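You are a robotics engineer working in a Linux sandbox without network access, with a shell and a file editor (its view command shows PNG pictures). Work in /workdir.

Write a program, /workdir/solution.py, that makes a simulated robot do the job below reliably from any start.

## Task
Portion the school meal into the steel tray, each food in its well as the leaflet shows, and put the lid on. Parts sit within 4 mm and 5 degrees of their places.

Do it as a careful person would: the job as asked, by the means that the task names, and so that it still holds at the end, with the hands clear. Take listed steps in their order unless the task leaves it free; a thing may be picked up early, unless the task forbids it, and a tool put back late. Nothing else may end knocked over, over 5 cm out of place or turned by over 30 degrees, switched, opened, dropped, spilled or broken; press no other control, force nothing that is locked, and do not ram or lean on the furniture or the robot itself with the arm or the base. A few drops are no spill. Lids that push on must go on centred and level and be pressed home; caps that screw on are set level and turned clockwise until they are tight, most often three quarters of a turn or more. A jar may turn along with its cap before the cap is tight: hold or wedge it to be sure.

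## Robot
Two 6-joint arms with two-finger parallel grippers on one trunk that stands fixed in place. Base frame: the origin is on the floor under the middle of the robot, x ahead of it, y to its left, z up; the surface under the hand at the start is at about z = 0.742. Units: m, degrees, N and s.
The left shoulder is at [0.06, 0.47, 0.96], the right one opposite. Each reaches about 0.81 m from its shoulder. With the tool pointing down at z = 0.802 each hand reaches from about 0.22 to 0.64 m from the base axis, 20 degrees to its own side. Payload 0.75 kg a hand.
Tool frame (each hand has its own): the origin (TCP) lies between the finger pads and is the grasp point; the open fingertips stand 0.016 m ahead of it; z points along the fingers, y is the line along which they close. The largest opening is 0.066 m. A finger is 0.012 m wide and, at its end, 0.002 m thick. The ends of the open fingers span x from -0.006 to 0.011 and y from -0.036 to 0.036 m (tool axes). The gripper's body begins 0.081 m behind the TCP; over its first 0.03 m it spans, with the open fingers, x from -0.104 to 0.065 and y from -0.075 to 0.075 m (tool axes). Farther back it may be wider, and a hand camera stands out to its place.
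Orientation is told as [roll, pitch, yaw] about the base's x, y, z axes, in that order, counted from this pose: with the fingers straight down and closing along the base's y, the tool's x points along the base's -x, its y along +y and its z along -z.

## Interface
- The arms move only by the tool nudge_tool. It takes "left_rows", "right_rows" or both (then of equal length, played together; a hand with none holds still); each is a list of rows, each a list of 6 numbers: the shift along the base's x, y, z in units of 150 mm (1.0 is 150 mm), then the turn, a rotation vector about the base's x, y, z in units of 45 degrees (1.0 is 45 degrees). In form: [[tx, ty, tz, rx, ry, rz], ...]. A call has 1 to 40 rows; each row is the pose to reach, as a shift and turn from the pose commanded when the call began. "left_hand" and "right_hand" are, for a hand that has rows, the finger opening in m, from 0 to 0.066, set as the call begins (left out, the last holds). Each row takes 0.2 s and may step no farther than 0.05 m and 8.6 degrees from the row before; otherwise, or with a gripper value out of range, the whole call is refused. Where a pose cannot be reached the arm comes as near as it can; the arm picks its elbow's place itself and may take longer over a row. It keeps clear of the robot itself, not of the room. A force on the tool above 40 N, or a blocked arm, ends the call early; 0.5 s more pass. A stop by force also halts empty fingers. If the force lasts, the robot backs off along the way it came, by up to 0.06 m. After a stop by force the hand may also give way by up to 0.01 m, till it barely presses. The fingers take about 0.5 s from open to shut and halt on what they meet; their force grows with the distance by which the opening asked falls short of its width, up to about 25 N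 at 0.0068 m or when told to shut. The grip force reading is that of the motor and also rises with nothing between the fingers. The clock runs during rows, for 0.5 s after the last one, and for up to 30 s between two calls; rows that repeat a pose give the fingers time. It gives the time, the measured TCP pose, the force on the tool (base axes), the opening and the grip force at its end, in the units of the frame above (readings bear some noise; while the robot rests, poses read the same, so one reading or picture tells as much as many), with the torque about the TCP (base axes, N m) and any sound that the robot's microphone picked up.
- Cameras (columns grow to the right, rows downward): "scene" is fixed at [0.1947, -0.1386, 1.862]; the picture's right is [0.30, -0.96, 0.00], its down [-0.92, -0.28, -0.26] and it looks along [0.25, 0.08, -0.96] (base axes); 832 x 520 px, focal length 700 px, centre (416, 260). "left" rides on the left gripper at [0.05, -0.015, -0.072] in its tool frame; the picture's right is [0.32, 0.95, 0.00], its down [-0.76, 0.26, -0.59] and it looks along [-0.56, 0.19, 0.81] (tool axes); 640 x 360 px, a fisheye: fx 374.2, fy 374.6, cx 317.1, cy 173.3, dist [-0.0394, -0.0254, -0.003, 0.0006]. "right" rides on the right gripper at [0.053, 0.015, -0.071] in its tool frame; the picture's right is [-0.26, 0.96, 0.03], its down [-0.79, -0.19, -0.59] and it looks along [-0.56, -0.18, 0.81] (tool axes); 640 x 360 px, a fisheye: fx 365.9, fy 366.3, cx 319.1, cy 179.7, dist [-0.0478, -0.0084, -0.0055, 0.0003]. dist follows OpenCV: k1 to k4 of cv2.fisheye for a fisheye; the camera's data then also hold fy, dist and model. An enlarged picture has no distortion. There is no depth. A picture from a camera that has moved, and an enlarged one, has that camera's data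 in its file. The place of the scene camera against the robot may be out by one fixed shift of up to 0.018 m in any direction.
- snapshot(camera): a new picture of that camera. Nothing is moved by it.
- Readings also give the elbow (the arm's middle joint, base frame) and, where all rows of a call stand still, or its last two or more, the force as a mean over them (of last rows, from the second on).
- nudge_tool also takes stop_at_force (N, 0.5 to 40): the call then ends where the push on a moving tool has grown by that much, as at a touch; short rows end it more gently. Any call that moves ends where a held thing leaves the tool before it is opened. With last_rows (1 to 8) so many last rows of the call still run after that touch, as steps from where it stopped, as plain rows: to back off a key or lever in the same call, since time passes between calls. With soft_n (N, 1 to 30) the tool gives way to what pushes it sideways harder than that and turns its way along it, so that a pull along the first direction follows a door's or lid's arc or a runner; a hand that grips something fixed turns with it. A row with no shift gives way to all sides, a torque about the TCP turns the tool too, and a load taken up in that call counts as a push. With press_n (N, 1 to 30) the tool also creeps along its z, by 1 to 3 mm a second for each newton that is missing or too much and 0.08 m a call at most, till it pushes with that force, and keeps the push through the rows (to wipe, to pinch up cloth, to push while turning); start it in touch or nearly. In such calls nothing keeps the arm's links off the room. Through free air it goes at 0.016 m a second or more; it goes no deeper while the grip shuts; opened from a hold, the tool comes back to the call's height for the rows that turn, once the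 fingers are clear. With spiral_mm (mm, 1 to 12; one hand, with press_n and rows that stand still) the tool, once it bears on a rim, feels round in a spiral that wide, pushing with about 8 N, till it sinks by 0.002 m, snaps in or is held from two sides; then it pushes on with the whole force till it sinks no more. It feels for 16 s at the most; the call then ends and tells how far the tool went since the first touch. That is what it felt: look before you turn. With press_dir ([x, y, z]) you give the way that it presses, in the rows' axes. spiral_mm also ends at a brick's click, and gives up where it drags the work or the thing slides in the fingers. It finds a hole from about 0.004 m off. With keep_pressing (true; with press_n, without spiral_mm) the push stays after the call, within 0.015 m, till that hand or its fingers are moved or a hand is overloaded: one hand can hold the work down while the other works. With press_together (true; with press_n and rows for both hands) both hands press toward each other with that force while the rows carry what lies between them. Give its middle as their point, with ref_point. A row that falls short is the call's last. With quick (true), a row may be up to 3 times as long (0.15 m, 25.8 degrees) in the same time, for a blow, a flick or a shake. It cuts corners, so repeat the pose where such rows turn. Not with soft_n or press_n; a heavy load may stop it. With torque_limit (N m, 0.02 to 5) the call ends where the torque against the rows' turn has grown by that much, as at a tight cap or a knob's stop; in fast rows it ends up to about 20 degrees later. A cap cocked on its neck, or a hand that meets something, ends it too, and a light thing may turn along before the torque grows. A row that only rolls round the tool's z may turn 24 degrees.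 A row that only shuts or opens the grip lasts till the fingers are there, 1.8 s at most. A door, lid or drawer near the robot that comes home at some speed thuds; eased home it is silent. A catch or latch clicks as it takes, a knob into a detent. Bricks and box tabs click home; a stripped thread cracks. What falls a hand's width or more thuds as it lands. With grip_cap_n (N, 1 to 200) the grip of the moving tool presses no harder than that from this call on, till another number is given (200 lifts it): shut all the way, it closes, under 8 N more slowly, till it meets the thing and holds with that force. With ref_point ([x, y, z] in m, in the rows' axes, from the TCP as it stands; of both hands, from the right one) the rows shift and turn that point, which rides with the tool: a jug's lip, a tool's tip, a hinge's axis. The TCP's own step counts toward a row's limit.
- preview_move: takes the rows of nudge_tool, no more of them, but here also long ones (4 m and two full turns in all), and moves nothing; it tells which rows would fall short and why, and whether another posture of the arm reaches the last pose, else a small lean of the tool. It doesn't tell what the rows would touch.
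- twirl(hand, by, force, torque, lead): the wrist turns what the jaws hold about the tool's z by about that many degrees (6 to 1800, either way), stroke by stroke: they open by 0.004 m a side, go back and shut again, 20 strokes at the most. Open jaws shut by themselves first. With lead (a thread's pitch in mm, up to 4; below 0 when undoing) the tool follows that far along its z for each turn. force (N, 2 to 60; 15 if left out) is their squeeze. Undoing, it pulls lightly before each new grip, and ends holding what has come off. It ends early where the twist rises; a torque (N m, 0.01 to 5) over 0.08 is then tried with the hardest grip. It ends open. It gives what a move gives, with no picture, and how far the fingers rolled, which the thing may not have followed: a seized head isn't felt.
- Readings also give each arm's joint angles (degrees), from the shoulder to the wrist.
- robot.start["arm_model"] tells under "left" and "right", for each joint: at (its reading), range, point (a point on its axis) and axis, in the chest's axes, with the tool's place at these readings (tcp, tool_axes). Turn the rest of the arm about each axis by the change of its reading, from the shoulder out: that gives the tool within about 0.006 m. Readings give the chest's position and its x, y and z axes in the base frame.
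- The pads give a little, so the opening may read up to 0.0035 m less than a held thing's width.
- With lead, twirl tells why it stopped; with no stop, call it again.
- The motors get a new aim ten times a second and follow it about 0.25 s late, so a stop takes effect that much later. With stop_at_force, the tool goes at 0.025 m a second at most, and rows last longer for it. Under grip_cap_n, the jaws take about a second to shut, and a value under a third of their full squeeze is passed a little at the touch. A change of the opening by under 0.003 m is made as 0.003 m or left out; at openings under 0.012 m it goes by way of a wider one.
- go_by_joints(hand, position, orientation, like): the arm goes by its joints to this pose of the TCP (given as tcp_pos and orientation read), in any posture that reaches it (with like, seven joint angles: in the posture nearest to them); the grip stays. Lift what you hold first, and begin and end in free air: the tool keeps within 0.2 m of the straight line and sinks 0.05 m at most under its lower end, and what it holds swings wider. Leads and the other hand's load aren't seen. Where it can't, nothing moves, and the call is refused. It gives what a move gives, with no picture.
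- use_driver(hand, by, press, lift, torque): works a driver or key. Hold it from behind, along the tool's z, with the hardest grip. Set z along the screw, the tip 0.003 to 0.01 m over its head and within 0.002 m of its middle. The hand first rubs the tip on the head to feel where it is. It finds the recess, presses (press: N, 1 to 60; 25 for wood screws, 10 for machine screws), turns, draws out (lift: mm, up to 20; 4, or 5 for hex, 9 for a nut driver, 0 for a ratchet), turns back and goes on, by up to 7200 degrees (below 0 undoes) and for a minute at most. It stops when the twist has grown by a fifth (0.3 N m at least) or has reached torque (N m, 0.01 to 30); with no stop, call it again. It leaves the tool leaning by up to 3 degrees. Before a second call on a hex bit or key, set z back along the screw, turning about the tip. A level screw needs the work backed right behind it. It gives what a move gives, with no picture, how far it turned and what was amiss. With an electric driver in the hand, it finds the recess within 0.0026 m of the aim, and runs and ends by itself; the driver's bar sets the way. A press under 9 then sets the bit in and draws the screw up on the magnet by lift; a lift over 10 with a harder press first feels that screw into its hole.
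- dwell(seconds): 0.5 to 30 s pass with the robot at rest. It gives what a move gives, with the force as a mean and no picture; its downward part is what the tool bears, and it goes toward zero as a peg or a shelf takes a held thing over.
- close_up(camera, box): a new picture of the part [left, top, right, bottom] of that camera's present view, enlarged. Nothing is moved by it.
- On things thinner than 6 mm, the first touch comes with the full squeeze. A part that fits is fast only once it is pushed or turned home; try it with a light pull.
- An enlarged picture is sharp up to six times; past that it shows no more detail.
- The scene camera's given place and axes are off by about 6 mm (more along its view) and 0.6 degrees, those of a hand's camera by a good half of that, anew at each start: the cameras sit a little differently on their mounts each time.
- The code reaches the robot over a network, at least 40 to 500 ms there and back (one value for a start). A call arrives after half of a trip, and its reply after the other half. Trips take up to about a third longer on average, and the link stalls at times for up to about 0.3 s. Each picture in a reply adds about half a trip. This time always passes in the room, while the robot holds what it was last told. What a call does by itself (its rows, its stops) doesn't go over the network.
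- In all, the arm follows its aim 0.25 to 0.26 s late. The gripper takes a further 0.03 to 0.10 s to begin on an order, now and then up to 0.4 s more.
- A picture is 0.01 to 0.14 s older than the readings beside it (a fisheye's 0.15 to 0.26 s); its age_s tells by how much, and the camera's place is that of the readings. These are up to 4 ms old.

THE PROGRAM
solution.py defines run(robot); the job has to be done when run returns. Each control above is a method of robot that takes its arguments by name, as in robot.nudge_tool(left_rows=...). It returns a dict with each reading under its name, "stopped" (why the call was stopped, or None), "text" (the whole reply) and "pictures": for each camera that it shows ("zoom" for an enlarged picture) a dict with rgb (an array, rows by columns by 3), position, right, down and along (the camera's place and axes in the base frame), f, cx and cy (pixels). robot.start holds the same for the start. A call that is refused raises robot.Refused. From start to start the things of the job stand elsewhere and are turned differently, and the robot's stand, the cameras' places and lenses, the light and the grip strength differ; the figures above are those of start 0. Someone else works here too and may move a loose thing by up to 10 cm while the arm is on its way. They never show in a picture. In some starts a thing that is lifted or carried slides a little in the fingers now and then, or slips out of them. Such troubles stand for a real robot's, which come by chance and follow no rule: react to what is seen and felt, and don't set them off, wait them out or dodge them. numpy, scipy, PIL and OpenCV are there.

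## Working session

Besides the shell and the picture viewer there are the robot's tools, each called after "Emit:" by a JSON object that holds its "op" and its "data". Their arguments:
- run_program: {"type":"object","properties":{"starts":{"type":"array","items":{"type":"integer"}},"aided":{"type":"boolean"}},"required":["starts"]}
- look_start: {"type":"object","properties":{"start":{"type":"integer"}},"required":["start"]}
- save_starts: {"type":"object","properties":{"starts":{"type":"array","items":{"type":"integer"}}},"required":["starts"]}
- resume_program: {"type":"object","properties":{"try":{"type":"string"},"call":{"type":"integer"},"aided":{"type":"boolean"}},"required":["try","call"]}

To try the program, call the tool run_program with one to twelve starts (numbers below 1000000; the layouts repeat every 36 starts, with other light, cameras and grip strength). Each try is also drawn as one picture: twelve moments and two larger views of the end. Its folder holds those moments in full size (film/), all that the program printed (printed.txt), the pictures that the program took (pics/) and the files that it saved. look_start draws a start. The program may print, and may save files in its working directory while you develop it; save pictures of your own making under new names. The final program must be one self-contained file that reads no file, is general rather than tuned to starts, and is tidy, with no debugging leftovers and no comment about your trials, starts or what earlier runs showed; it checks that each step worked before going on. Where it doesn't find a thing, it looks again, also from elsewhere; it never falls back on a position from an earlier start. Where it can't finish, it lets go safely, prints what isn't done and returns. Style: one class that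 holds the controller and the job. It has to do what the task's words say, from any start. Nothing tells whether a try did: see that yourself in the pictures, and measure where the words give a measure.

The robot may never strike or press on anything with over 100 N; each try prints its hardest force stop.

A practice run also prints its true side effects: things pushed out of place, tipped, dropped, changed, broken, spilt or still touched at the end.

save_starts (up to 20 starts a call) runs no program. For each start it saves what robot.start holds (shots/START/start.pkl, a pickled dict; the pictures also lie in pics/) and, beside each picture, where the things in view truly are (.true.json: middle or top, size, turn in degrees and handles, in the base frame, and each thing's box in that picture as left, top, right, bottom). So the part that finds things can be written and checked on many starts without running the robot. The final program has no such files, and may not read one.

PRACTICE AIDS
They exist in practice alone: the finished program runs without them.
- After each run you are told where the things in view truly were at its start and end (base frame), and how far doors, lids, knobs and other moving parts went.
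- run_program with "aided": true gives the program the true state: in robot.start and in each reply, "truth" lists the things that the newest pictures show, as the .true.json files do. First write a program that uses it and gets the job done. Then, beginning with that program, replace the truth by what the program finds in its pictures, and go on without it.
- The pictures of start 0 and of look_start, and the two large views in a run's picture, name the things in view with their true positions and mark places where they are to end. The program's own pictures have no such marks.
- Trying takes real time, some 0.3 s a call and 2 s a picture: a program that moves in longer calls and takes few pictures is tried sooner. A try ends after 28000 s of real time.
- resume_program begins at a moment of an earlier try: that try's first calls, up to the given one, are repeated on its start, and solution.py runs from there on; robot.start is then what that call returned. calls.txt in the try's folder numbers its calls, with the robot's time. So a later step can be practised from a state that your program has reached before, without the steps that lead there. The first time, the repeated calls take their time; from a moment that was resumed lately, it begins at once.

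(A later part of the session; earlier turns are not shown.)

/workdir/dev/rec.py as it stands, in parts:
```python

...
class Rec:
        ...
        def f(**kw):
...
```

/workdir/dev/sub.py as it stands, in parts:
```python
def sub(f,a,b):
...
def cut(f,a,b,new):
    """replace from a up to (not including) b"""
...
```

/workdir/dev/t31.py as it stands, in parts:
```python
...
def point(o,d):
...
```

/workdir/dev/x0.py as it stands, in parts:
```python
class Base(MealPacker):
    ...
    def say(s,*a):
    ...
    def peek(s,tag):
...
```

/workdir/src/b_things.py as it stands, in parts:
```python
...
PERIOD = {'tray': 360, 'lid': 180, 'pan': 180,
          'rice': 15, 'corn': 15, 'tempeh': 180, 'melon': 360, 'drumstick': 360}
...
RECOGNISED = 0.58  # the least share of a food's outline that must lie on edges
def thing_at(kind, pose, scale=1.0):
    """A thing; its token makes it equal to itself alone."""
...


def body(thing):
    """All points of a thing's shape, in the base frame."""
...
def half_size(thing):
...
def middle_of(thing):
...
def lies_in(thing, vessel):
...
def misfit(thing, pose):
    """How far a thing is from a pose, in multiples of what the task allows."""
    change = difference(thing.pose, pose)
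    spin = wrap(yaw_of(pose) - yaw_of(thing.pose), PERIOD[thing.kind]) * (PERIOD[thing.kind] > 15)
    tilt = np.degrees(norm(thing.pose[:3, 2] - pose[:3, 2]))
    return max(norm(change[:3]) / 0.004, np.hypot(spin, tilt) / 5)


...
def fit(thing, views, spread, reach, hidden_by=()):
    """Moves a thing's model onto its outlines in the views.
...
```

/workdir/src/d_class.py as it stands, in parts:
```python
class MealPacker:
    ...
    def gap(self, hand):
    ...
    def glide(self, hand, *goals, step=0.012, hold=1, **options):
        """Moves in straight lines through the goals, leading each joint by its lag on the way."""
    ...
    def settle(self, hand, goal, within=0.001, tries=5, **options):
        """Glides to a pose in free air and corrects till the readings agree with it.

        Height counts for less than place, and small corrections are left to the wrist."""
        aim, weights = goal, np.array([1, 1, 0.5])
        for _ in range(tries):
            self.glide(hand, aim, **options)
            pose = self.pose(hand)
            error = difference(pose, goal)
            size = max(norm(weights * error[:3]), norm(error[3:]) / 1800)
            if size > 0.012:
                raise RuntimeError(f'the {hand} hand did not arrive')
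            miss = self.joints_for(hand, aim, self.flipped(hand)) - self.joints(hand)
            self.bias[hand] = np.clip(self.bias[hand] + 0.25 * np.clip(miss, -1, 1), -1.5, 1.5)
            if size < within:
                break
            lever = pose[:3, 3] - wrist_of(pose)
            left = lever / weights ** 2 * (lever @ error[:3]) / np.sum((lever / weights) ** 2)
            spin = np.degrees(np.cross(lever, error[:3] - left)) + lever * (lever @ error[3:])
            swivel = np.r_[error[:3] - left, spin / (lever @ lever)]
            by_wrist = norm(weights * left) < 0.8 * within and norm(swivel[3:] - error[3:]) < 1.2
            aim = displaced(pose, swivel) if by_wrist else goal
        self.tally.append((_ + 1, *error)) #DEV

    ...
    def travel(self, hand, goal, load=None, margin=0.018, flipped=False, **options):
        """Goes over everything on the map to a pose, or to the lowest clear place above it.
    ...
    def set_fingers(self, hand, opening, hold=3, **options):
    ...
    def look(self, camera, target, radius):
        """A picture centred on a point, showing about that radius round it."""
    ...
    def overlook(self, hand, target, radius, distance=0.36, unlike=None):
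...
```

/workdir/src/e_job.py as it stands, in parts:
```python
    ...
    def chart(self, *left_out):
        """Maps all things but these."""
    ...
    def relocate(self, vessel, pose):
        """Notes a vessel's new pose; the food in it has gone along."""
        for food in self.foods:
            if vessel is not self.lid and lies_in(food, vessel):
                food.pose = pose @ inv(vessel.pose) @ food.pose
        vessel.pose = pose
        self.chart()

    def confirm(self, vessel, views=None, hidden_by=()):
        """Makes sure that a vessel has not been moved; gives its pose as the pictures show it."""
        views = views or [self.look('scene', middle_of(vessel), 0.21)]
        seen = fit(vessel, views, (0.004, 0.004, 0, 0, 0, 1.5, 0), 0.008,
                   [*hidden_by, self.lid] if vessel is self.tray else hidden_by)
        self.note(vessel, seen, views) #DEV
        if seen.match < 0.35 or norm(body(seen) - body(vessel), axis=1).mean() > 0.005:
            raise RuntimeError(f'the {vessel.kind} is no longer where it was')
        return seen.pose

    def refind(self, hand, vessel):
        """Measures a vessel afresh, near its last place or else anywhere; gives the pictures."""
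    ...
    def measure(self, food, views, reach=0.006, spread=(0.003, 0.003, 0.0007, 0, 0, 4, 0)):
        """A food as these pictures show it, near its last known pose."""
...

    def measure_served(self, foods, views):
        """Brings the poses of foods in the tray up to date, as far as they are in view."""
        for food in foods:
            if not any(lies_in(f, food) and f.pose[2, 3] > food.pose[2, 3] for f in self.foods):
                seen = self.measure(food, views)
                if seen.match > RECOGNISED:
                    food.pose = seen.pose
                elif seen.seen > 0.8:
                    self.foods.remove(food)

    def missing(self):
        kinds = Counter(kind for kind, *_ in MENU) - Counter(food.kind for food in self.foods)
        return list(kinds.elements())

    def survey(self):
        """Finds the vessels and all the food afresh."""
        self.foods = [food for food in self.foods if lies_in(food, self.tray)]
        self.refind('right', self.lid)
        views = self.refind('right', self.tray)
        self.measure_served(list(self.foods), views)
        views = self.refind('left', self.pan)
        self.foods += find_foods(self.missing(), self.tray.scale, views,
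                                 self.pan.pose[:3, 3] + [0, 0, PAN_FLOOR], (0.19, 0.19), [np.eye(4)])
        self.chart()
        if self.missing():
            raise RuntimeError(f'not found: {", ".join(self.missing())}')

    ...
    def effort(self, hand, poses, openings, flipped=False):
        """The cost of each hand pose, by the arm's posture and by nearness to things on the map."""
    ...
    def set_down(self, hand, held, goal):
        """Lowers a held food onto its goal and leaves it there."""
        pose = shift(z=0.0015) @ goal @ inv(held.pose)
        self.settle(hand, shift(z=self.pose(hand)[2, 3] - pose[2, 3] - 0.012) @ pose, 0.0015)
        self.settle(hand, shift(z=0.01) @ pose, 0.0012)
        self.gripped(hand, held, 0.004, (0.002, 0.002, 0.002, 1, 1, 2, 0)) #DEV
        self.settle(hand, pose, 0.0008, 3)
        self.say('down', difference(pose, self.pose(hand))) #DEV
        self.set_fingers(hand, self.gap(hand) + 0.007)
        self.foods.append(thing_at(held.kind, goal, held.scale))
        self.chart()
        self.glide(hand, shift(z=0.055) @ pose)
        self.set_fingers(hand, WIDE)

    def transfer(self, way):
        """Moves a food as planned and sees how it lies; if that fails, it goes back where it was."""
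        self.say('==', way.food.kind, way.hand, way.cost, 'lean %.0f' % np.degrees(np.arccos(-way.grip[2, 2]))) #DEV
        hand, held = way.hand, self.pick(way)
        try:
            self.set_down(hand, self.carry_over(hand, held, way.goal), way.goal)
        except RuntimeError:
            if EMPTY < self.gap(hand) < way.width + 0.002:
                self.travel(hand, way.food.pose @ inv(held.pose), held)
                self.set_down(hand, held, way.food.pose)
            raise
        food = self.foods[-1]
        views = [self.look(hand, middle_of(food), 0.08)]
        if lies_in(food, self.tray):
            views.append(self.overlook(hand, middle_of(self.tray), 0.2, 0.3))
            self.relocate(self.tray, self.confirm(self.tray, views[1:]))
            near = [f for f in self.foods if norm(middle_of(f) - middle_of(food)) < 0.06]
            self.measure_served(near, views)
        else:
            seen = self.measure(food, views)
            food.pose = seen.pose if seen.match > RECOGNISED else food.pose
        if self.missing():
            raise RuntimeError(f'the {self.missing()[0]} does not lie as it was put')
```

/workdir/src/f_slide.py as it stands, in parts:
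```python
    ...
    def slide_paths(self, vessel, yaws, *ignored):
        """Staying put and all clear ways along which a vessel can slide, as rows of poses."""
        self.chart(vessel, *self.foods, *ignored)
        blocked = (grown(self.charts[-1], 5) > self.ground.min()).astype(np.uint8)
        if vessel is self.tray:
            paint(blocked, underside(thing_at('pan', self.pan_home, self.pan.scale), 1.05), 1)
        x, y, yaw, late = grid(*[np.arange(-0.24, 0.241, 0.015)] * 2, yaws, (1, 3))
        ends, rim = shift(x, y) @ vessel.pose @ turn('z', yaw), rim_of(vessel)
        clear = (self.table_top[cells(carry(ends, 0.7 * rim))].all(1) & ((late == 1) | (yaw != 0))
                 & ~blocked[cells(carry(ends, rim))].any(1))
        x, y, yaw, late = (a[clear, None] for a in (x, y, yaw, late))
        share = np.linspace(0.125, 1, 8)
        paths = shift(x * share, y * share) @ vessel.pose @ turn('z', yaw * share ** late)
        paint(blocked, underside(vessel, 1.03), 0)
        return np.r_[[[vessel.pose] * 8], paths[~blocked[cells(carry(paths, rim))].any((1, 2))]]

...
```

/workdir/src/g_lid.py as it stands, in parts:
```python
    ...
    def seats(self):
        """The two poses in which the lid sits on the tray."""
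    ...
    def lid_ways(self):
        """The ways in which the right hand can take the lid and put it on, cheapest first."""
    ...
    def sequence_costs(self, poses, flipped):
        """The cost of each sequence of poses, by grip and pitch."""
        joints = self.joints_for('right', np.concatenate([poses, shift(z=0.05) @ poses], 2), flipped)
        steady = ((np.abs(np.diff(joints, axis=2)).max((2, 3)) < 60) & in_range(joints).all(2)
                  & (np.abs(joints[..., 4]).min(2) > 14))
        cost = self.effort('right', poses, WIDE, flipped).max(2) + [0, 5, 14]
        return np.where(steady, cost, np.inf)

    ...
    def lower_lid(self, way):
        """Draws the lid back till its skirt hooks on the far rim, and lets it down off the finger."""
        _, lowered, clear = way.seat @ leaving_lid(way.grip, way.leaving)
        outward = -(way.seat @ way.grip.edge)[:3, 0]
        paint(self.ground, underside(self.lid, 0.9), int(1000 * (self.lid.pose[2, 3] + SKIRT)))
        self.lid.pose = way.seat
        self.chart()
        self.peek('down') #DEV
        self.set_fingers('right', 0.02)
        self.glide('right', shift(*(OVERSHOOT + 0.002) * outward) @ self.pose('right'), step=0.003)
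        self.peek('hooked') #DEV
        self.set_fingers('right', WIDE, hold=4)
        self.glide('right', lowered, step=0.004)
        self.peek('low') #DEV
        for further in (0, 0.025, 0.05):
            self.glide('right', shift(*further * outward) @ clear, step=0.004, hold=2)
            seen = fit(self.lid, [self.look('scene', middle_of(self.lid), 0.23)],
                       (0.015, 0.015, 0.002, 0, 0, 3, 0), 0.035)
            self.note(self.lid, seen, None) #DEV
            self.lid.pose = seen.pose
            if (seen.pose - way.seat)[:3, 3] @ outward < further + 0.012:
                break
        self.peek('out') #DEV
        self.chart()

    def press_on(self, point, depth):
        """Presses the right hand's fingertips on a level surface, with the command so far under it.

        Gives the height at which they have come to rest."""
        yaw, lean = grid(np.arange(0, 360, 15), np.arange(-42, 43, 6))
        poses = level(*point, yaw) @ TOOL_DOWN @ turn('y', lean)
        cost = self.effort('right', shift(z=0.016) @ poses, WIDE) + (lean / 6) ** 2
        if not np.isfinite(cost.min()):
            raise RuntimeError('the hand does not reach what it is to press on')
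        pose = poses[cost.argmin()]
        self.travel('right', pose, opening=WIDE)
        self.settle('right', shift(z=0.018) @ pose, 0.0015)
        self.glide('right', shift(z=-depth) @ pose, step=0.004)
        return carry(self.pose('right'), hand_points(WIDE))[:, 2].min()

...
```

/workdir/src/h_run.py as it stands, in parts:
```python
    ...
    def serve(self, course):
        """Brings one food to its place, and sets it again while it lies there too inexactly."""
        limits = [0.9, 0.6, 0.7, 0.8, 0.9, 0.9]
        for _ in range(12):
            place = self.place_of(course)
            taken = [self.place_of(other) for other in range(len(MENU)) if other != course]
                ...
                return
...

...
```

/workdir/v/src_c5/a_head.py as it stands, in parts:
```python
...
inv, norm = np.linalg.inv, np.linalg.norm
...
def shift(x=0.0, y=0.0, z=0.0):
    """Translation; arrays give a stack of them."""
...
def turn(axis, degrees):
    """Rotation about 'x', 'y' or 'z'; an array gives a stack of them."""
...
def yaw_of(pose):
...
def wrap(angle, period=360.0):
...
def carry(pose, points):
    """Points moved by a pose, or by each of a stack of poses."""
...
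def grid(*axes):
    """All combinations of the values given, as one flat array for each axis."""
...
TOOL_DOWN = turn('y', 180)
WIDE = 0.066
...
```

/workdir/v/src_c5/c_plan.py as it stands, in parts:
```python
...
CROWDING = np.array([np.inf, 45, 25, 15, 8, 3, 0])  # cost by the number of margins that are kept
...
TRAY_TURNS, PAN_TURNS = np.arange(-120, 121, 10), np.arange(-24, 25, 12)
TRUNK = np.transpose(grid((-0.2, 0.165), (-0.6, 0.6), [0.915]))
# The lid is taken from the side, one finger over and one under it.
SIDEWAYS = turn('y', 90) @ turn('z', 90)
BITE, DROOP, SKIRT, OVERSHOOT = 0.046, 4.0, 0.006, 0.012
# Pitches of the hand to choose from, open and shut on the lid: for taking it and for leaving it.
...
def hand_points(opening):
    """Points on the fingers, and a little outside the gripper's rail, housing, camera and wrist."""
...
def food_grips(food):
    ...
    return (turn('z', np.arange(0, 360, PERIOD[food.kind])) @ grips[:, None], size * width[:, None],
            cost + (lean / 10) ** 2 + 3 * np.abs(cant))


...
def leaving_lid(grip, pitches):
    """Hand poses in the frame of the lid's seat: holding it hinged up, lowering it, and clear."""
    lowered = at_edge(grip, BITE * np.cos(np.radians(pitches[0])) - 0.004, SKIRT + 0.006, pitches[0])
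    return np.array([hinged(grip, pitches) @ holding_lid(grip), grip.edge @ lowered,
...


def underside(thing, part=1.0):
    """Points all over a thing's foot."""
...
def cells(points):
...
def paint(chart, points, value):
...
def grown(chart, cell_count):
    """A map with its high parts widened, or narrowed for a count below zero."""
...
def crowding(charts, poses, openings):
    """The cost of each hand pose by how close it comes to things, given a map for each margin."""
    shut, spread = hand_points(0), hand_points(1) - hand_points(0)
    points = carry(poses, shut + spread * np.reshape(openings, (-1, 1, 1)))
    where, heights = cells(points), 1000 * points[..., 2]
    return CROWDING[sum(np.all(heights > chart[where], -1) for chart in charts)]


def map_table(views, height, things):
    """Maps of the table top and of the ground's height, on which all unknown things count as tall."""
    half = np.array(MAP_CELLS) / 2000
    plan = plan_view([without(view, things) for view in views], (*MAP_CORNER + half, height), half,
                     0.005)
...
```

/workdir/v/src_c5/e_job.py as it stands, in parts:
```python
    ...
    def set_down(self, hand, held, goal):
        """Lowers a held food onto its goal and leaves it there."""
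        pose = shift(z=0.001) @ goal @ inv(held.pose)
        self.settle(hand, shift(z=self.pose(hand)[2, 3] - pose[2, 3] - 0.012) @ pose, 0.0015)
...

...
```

```bash
cd /workdir/dev && cat > ed.py <<'E'
from sub import *
A='src/a_head.py';B='src/b_things.py';C='src/c_plan.py';D='src/d_class.py';J='src/e_job.py';F='src/f_slide.py';H='src/h_run.py';G='src/g_lid.py'
sub(C,"grid((-0.2, 0.165), (-0.6, 0.6), [0.915])","grid((-0.2, 0.188), (-0.6, 0.6), [0.87])")
sub(C,"0.046, 4.0, 0.006, 0.012","0.046, 4.0, 0.006, 0.005")
sub(C,"- 0.004, SKIRT + 0.006, pitches[0])","- 0.004, SKIRT + 0.011, pitches[0])")
sub(C,"cost + (lean / 10) ** 2 + 3 * np.abs(cant))","cost + (lean / 10) ** 2 + (lean / 24) ** 4 + 3 * np.abs(cant))")
cut(C,"    shut, spread = hand_points(0)","def map_table",'''    shut, spread = hand_points(0), hand_points(1) - hand_points(0)
    costs = np.zeros(len(poses))
    for part in np.array_split(np.arange(len(poses)), len(poses) // 2000 + 1):
        points = carry(poses[part], shut + spread * openings[part, None, None])
        where, heights = cells(points), 1000 * points[..., 2]
        costs[part] = CROWDING[sum(np.all(heights > chart[where], -1) for chart in charts)]
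    return costs


''')
sub(F,"""            paint(blocked, underside(thing_at('pan'""","""            blocked[grown(self.ground, 28) > self.ground.min()] = 1
            paint(blocked, underside(thing_at('pan'""")
sub(B,"return max(norm(change[:3]) / 0.004,","return max(norm(change[:3] * [1, 1, 0.5]) / 0.004,")
sub(B,"in multiples of what the task allows.\"\"\"","in multiples of what the task allows.\n\n    Its height, which is seen less well, counts half.\"\"\"")
sub(D,"        aim, weights = goal, np.array([1, 1, 0.5])\n","        aim, weights, bias = goal, np.array([1, 1, 0.5]), self.bias[hand]\n")
sub(D,"""            self.bias[hand] = np.clip(self.bias[hand] + 0.25 * np.clip(miss, -1, 1), -1.5, 1.5)
""","""            self.bias[hand] = np.clip(self.bias[hand] + 0.25 * miss, bias - 0.3, bias + 0.3)
""")
sub(J,"""        \"\"\"Notes a vessel's new pose; the food in it has gone along.\"\"\"
""","""        \"\"\"Notes a vessel's new pose; the food in it has gone along.\"\"\"
        spin = yaw_of(inv(vessel.pose) @ pose)
        pose = pose @ turn('z', wrap(spin, PERIOD[vessel.kind]) - spin)
""")
sub(J,"seen = fit(vessel, views, (0.004, 0.004, 0, 0, 0, 1.5, 0), 0.008,","seen = fit(vessel, views, (0.004, 0.004, 0.002, 0, 0, 1.5, 0), 0.008,")
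sub(J,"def confirm(self, vessel, views=None, hidden_by=()):","def confirm(self, vessel, views=None, hidden_by=(), within=0.005):")
sub(J,"norm(body(seen) - body(vessel), axis=1).mean() > 0.005:","norm((body(seen) - body(vessel))[:, :2], axis=1).mean() > within:")
sub(J,"""        self.settle(hand, pose, 0.0008, 3)
""","""        self.settle(hand, pose, 0.0008)
""")
sub(J,"""        self.set_fingers(hand, self.gap(hand) + 0.007)
""","""        for wider in (0.0032, 0.0038):
            self.set_fingers(hand, self.gap(hand) + wider, hold=2)
""")
sub(J,"pose = shift(z=0.0015) @ goal","pose = shift(z=0.001) @ goal")
cut(J,"        food = self.foods[-1]\n","        if self.missing():\n            raise RuntimeError(f'the {self.missing()[0]}",'''        food = self.foods[-1]
        if lies_in(food, self.tray):
            self.check_served(hand, [f for f in self.foods if norm(middle_of(f) - middle_of(food)) < 0.06])
        else:
            seen = self.measure(food, [self.look(hand, middle_of(food), 0.08)])
            food.pose = seen.pose if seen.match > RECOGNISED else food.pose
''')
cut(J,"    def measure_served(self","    def missing(self",'''    def check_served(self, hand, foods):
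        """Measures the tray and these foods in it from one place; forgets those that aren't there."""
        view = self.overlook(hand, middle_of(self.tray), 0.2, 0.33)
        seen = self.confirm(self.tray, [view], within=0.008)
        lower = shift(z=self.tray.pose[2, 3] - seen[2, 3])
        self.relocate(self.tray, lower @ seen)
        for food in foods:
            if not any(lies_in(f, food) and f.pose[2, 3] > food.pose[2, 3] for f in self.foods):
                view = self.look(hand, middle_of(food), 0.08)
                view.pose = lower @ view.pose
                seen = self.measure(food, [view], spread=(0.003, 0.003, 0, 0, 0, 4, 0))
                if seen.match > RECOGNISED:
                    food.pose = seen.pose
                elif seen.seen > 0.6:
                    self.foods.remove(food)

''')
sub(J,"""        views = self.refind('right', self.tray)
        self.measure_served(list(self.foods), views)
""","""        self.refind('right', self.tray)
        if self.foods:
            self.check_served('right', self.foods[::-1])
""")
sub(H,"limits = [0.9, 0.6, 0.7, 0.8, 0.9, 0.9]","limits = [0.9, 0.68, 0.72, 0.8, 0.85, 0.9]")
sub(G,"cost = self.effort('right', poses, WIDE, flipped)","cost = self.effort('right', shift(z=-0.009) @ poses, WIDE, flipped)")
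cut(G,"        self.set_fingers('right', 0.02)\n","        self.peek('hooked')","""        self.glide('right', shift(*(OVERSHOOT + 0.011) * outward) @ self.pose('right'), step=0.003)
""")
sub(G,"""        self.set_fingers('right', WIDE, hold=4)
        self.glide('right', lowered, step=0.004)
""","""        self.set_fingers('right', 0.02)
        self.set_fingers('right', WIDE)
        self.glide('right', lowered, step=0.004)
        self.settle('right', lowered, 0.002, 2)
""")
cut(G,"    def press_on(self",None,'''    def point_at(self, points):
        """Brings the shut right hand over the first of these points; gives its handiest poses at them."""
        yaw, lean = grid(np.arange(0, 360, 15), np.arange(-42, 43, 6))
        poses = shift(*points.T)[:, None] @ turn('z', yaw) @ TOOL_DOWN @ turn('y', lean)
        cost = self.effort('right', shift(z=0.016) @ poses[0], 0) + (lean / 6) ** 2
        if not np.isfinite(cost.min()):
            raise RuntimeError('the hand does not reach the lid')
        poses = poses[:, cost.argmin()]
        self.travel('right', poses[0], opening=0, grip_cap_n=200)
        self.settle('right', shift(z=0.022) @ poses[0], 0.002)
        return poses

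    def press_on(self, point, force):
        """Presses down on the lid with about this force; gives the height of the fingertips then."""
        pose, = self.point_at(point[None])
        for depth in np.arange(0, 0.03, 0.003):
            self.glide('right', shift(z=-depth) @ pose, step=0.004)
            height = carry(self.pose('right'), hand_points(0))[:, 2].min()
            if height - point[2] + depth > 0.005 and self.reading['right_contact_force'][2] > force:
                break
        self.say('proud', height - point[2], depth, self.reading['right_contact_force'][2]) #DEV
        self.glide('right', shift(z=0.03) @ pose)
        return height

    def press_lid(self):
        """Presses the lid home. A lid that rides on the rim is lowest on the side that overhangs,
        and is pushed in from there."""
        for _ in range(6):
            self.refind('right', self.lid)
            if not lies_in(self.lid, self.tray):
                break
            self.lid.pose[2, 3] = self.seats()[0, 2, 3]
            self.chart()
            self.peek('press') #DEV
            half = half_size(self.lid)
            corners = np.array([[1, 1, 0], [-1, 1, 0], [-1, -1, 0], [1, -1, 0]])
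            spots = carry(self.lid.pose, corners * (half - 0.04) + [0, 0, half[2]])
            proud = np.array([self.press_on(spot, 8) - spot[2] for spot in spots])
            if np.abs(proud).max() < 0.004 and np.ptp(proud) < 0.0028:
                self.press_on(spots.mean(0), 20)
                self.peek('home') #DEV
                return
            side = (corners + np.roll(corners, 1, 0))[np.argmin(proud + np.roll(proud, 1))] / 2
            overhang = max(-side @ (inv(self.lid.pose) @ self.tray.pose)[:3, 3], 0)
            start, end = self.point_at(carry(self.lid.pose, side * (half + [[0.022], [-overhang - 0.004]])
                                             - [0, 0, 0.002]))
            self.glide('right', start, end, step=0.004)
            self.glide('right', shift(z=0.04) @ start)
        raise RuntimeError('the lid does not sit on the tray')
''')
E
python ed.py; cat >> t16.py <<'E'
    import resource;W=m.lid_ways();print('   lid',len(W),[round(w.cost) for w in W[:16:5]],resource.getrusage(0).ru_maxrss//1000,'MB')
E
seq 0 35 | xargs -P2 -n18 python t16.py > ../v/o1.txt; python - <<'E'
import re
for b in re.split(r'\n(?=\d)',open('/workdir/v/o1.txt').read()):
    if 'FAIL' in b or 'inf' in b:print(b)
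    else:print(b.split()[0],'T' if 'TRAY' in b else '','P' if 'PAN' in b else '',max(map(int,re.findall(r' >?[a-z]L?(\d+)',b))),re.findall(r'\d+s',b)[-1],end=' | ')
E
grep lid ../v/o1.txt | sed 's/ *lid//; s/, / /g' | tr '\n' '|'
```

```text
18 T  32 13s | 0 T P 67 21s | 19 TRAY(-45,0,0 r1) r0 r10 >r14 r2 >c14 c2 >d39 d26 >m15 m2 >t21 t9 >t30 t16 FAIL no way was found to serve the tempeh 16s
   lid 14 [46, 53, 97] 400 MB
1 r1 >r12 r0 >r12 r0 c2 >d28 d15 >m16 m3 >t20 t8 >t28 t15 FAIL no way was found to serve the tempeh 11s
   lid 88 [9, 16, 19, 19] 441 MB
20   31 8s | 2 TRAY(-90,-45,90 r10) r2 r10 >r14 r2 >c17 c5 >d41 d27 >m17 m5 >t22 t10 >t29 t17 FAIL no way was found to serve the tempeh 14s
   lid 61 [19, 21, 21, 26] 471 MB
21 TRAY(0,30,0 r2) r0 r1 >r12 r0 c7 >d28 d15 >m14 m1 >t20 t8 >t28 t15 FAIL no way was found to serve the tempeh 19s
   lid 52 [5, 6, 7, 11] 448 MB
3 TRAY(-60,-15,0 r1) r1 r3 >r14 r2 c3 >d28 d15 >m22 m1 >t21 t8 >t28 t15 FAIL no way was found to serve the tempeh 16s
   lid 47 [4, 8, 15, 17] 468 MB
4   28 11s | 22 T  30 20s | 5 T P 37 15s | 23 TRAY(30,0,-100 r6) r0 r7 >r12 r0 c6 >d28 d16 >m16 m3 >t21 t8 >t28 t15 FAIL no way was found to serve the tempeh 26s
   lid 16 [27, 33, 38, 52] 603 MB
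6 TRAY(-30,-45,30 r3) r2 >r13 r1 >r14 r2 >c17 c5 >d40 d27 >m28 m9 >t29 t17 >t29 t17 FAIL no way was found to serve the tempeh 15s
   lid 31 [3, 5, 7, 9] 545 MB
24   29 12s | 7 T P 29 19s | 25 r0 r4 >r24 r12 c1 >d50 d15 >m13 m0 >t20 t8 >t27 t15 FAIL no way was found to serve the tempeh 10s
   lid 44 [15, 20, 26, 31] 668 MB
8 r4 r13 >r15 r3 >c17 c5 >d42 d29 >m21 m8 >t31 t18 >t31 t18 FAIL no way was found to serve the tempeh 11s
   lid 0 [] 604 MB
26 T P 55 23s | 9 TRAY(-45,-30,-20 r11) r12 >r19 r7 >r19 r7 >c27 c15 PAN(-45,-45,0 r5) >d38 d26 >m20 m1 >t22 t10 >t31 t17 FAIL no way was found to serve the tempeh 25s
   lid 50 [11, 19, 21, 22] 604 MB
27 T  41 21s | 10   29 11s | 11 rL8 r17 rL2 >c28 c16 dL17 PAN(-30,-60,0 l25) >m13 m1 >t21 t9 >t36 t16 FAIL no way was found to serve the tempeh 12s
   lid 16 [6, 9, 20, 29] 838 MB
12   30 10s | 28 TRAY(-105,-30,0 r6) r6 >r16 r4 >r16 r4 >c24 c12 PAN(-30,-45,0 r1) >d23 d11 >m16 m4 >t21 t9 >t28 t16 FAIL no way was found to serve the tempeh 26s
   lid 16 [11, 16, 24, 49] 833 MB
29 TRAY(-135,75,40 r4) rL10 r13 >r19 r7 >c45 c32 PAN(-90,-15,0 r34) >d29 d17 >m17 m5 >t25 t12 >t36 t17 FAIL no way was found to serve the tempeh 22s
   lid 63 [6, 8, 12, 19] 838 MB
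13 TRAY(-45,0,60 r4) r7 >r17 r5 >r17 r4 >c26 c14 PAN(-30,-45,0 l3) >d29 d17 >m17 m5 >t21 t9 >t29 t15 FAIL no way was found to serve the tempeh 24s
   lid 39 [6, 9, 19, 20] 938 MB
14 T  65 16s | 30 T  48 35s | 15 T P 71 23s | 31   46 13s | 16 TRAY(-75,45,0 r1) r4 >r14 r2 >r14 r2 >c18 c5 PAN(-30,-15,0 l2) >d40 d25 >m16 m3 >t21 t9 >t28 t15 FAIL no way was found to serve the tempeh 18s
   lid 10 [25, 39] 899 MB
32 T  52 16s | 17 T P 52 22s | 33 TRAY(-15,30,-80 r5) rL4 r13 rL16 >c29 c17 PAN(0,-75,0 r6) >d28 d16 >m16 m4 >t21 t9 >t29 t17 FAIL no way was found to serve the tempeh 19s
   lid 31 [6, 12, 17, 19] 899 MB
34 TRAY(-90,-105,30 r4) r1 >r12 r0 >r12 r0 >c20 c8 >d41 d29 >m17 m5 >t26 t13 >t29 t17 FAIL no way was found to serve the tempeh 28s
   lid 39 [6, 6, 8, 11] 899 MB
35 r0 r7 >r13 r1 >c14 c2 >d58 d27 >m16 m2 >t22 t9 >t29 t17 FAIL no way was found to serve the tempeh 12s
   lid 40 [15, 26, 27, 32] 899 MB

 78 [4 8 13 16] 350 MB| 14 [46 53 97] 400 MB| 88 [9 16 19 19] 441 MB| 40 [27 29 30 32] 402 MB| 61 [19 21 21 26] 471 MB| 52 [5 6 7 11] 448 MB| 47 [4 8 15 17] 468 MB| 24 [7 13 20 21] 471 MB| 88 [3 6 7 9] 485 MB| 43 [10 17 22 31] 545 MB| 16 [27 33 38 52] 603 MB| 31 [3 5 7 9] 545 MB| 52 [3 6 6 8] 603 MB| 48 [7 20 21 24] 604 MB| 44 [15 20 26 31] 668 MB| 0 [] 604 MB| 41 [14 20 22 25] 668 MB| 50 [11 19 21 22] 604 MB| 46 [8 11 17 19] 668 MB| 46 [19 22 22 25] 838 MB| 16 [6 9 20 29] 838 MB| 51 [11 14 16 21] 833 MB| 16 [11 16 24 49] 833 MB| 63 [6 8 12 19] 838 MB| 39 [6 9 19 20] 938 MB| 10 [27 52] 833 MB| 40 [3 6 6 7] 938 MB| 37 [3 6 12 19] 878 MB| 26 [25 27 30 34] 938 MB| 10 [25 39] 899 MB| 37 [10 16 21 26] 938 MB| 60 [16 19 20 21] 938 MB| 46 [5 13 17 20] 899 MB| 31 [6 12 17 19] 899 MB| 39 [6 6 8 11] 899 MB| 40 [15 26 27 32] 899 MB|
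```

```bash
cd /workdir; wc -l src/*.py; cat b.sh; ls runs | tail -30
```

```text
  172 src/a_head.py
  329 src/b_things.py
  203 src/c_plan.py
  362 src/d_class.py
  260 src/e_job.py
  129 src/f_slide.py
  186 src/g_lid.py
   95 src/h_run.py
 1736 total
#!/bin/sh
cd /workdir; cat src/*.py dev/x0.py dev/$1.py dev/rec.py > solution.py; python -m py_compile solution.py
016_start61
016_start62
016_start65
016_start68
016_start74
016_start86
017_start1
018_start14
019_start14
020_start3
020_start7
021_start14
021_start3
021_start7
022_start11
022_start14
022_start15
022_start4
023_start4
024_start4
025_start15
025_start4
026_start100
026_start101
026_start102
026_start103
026_start11
026_start14
026_start15
026_start4
```

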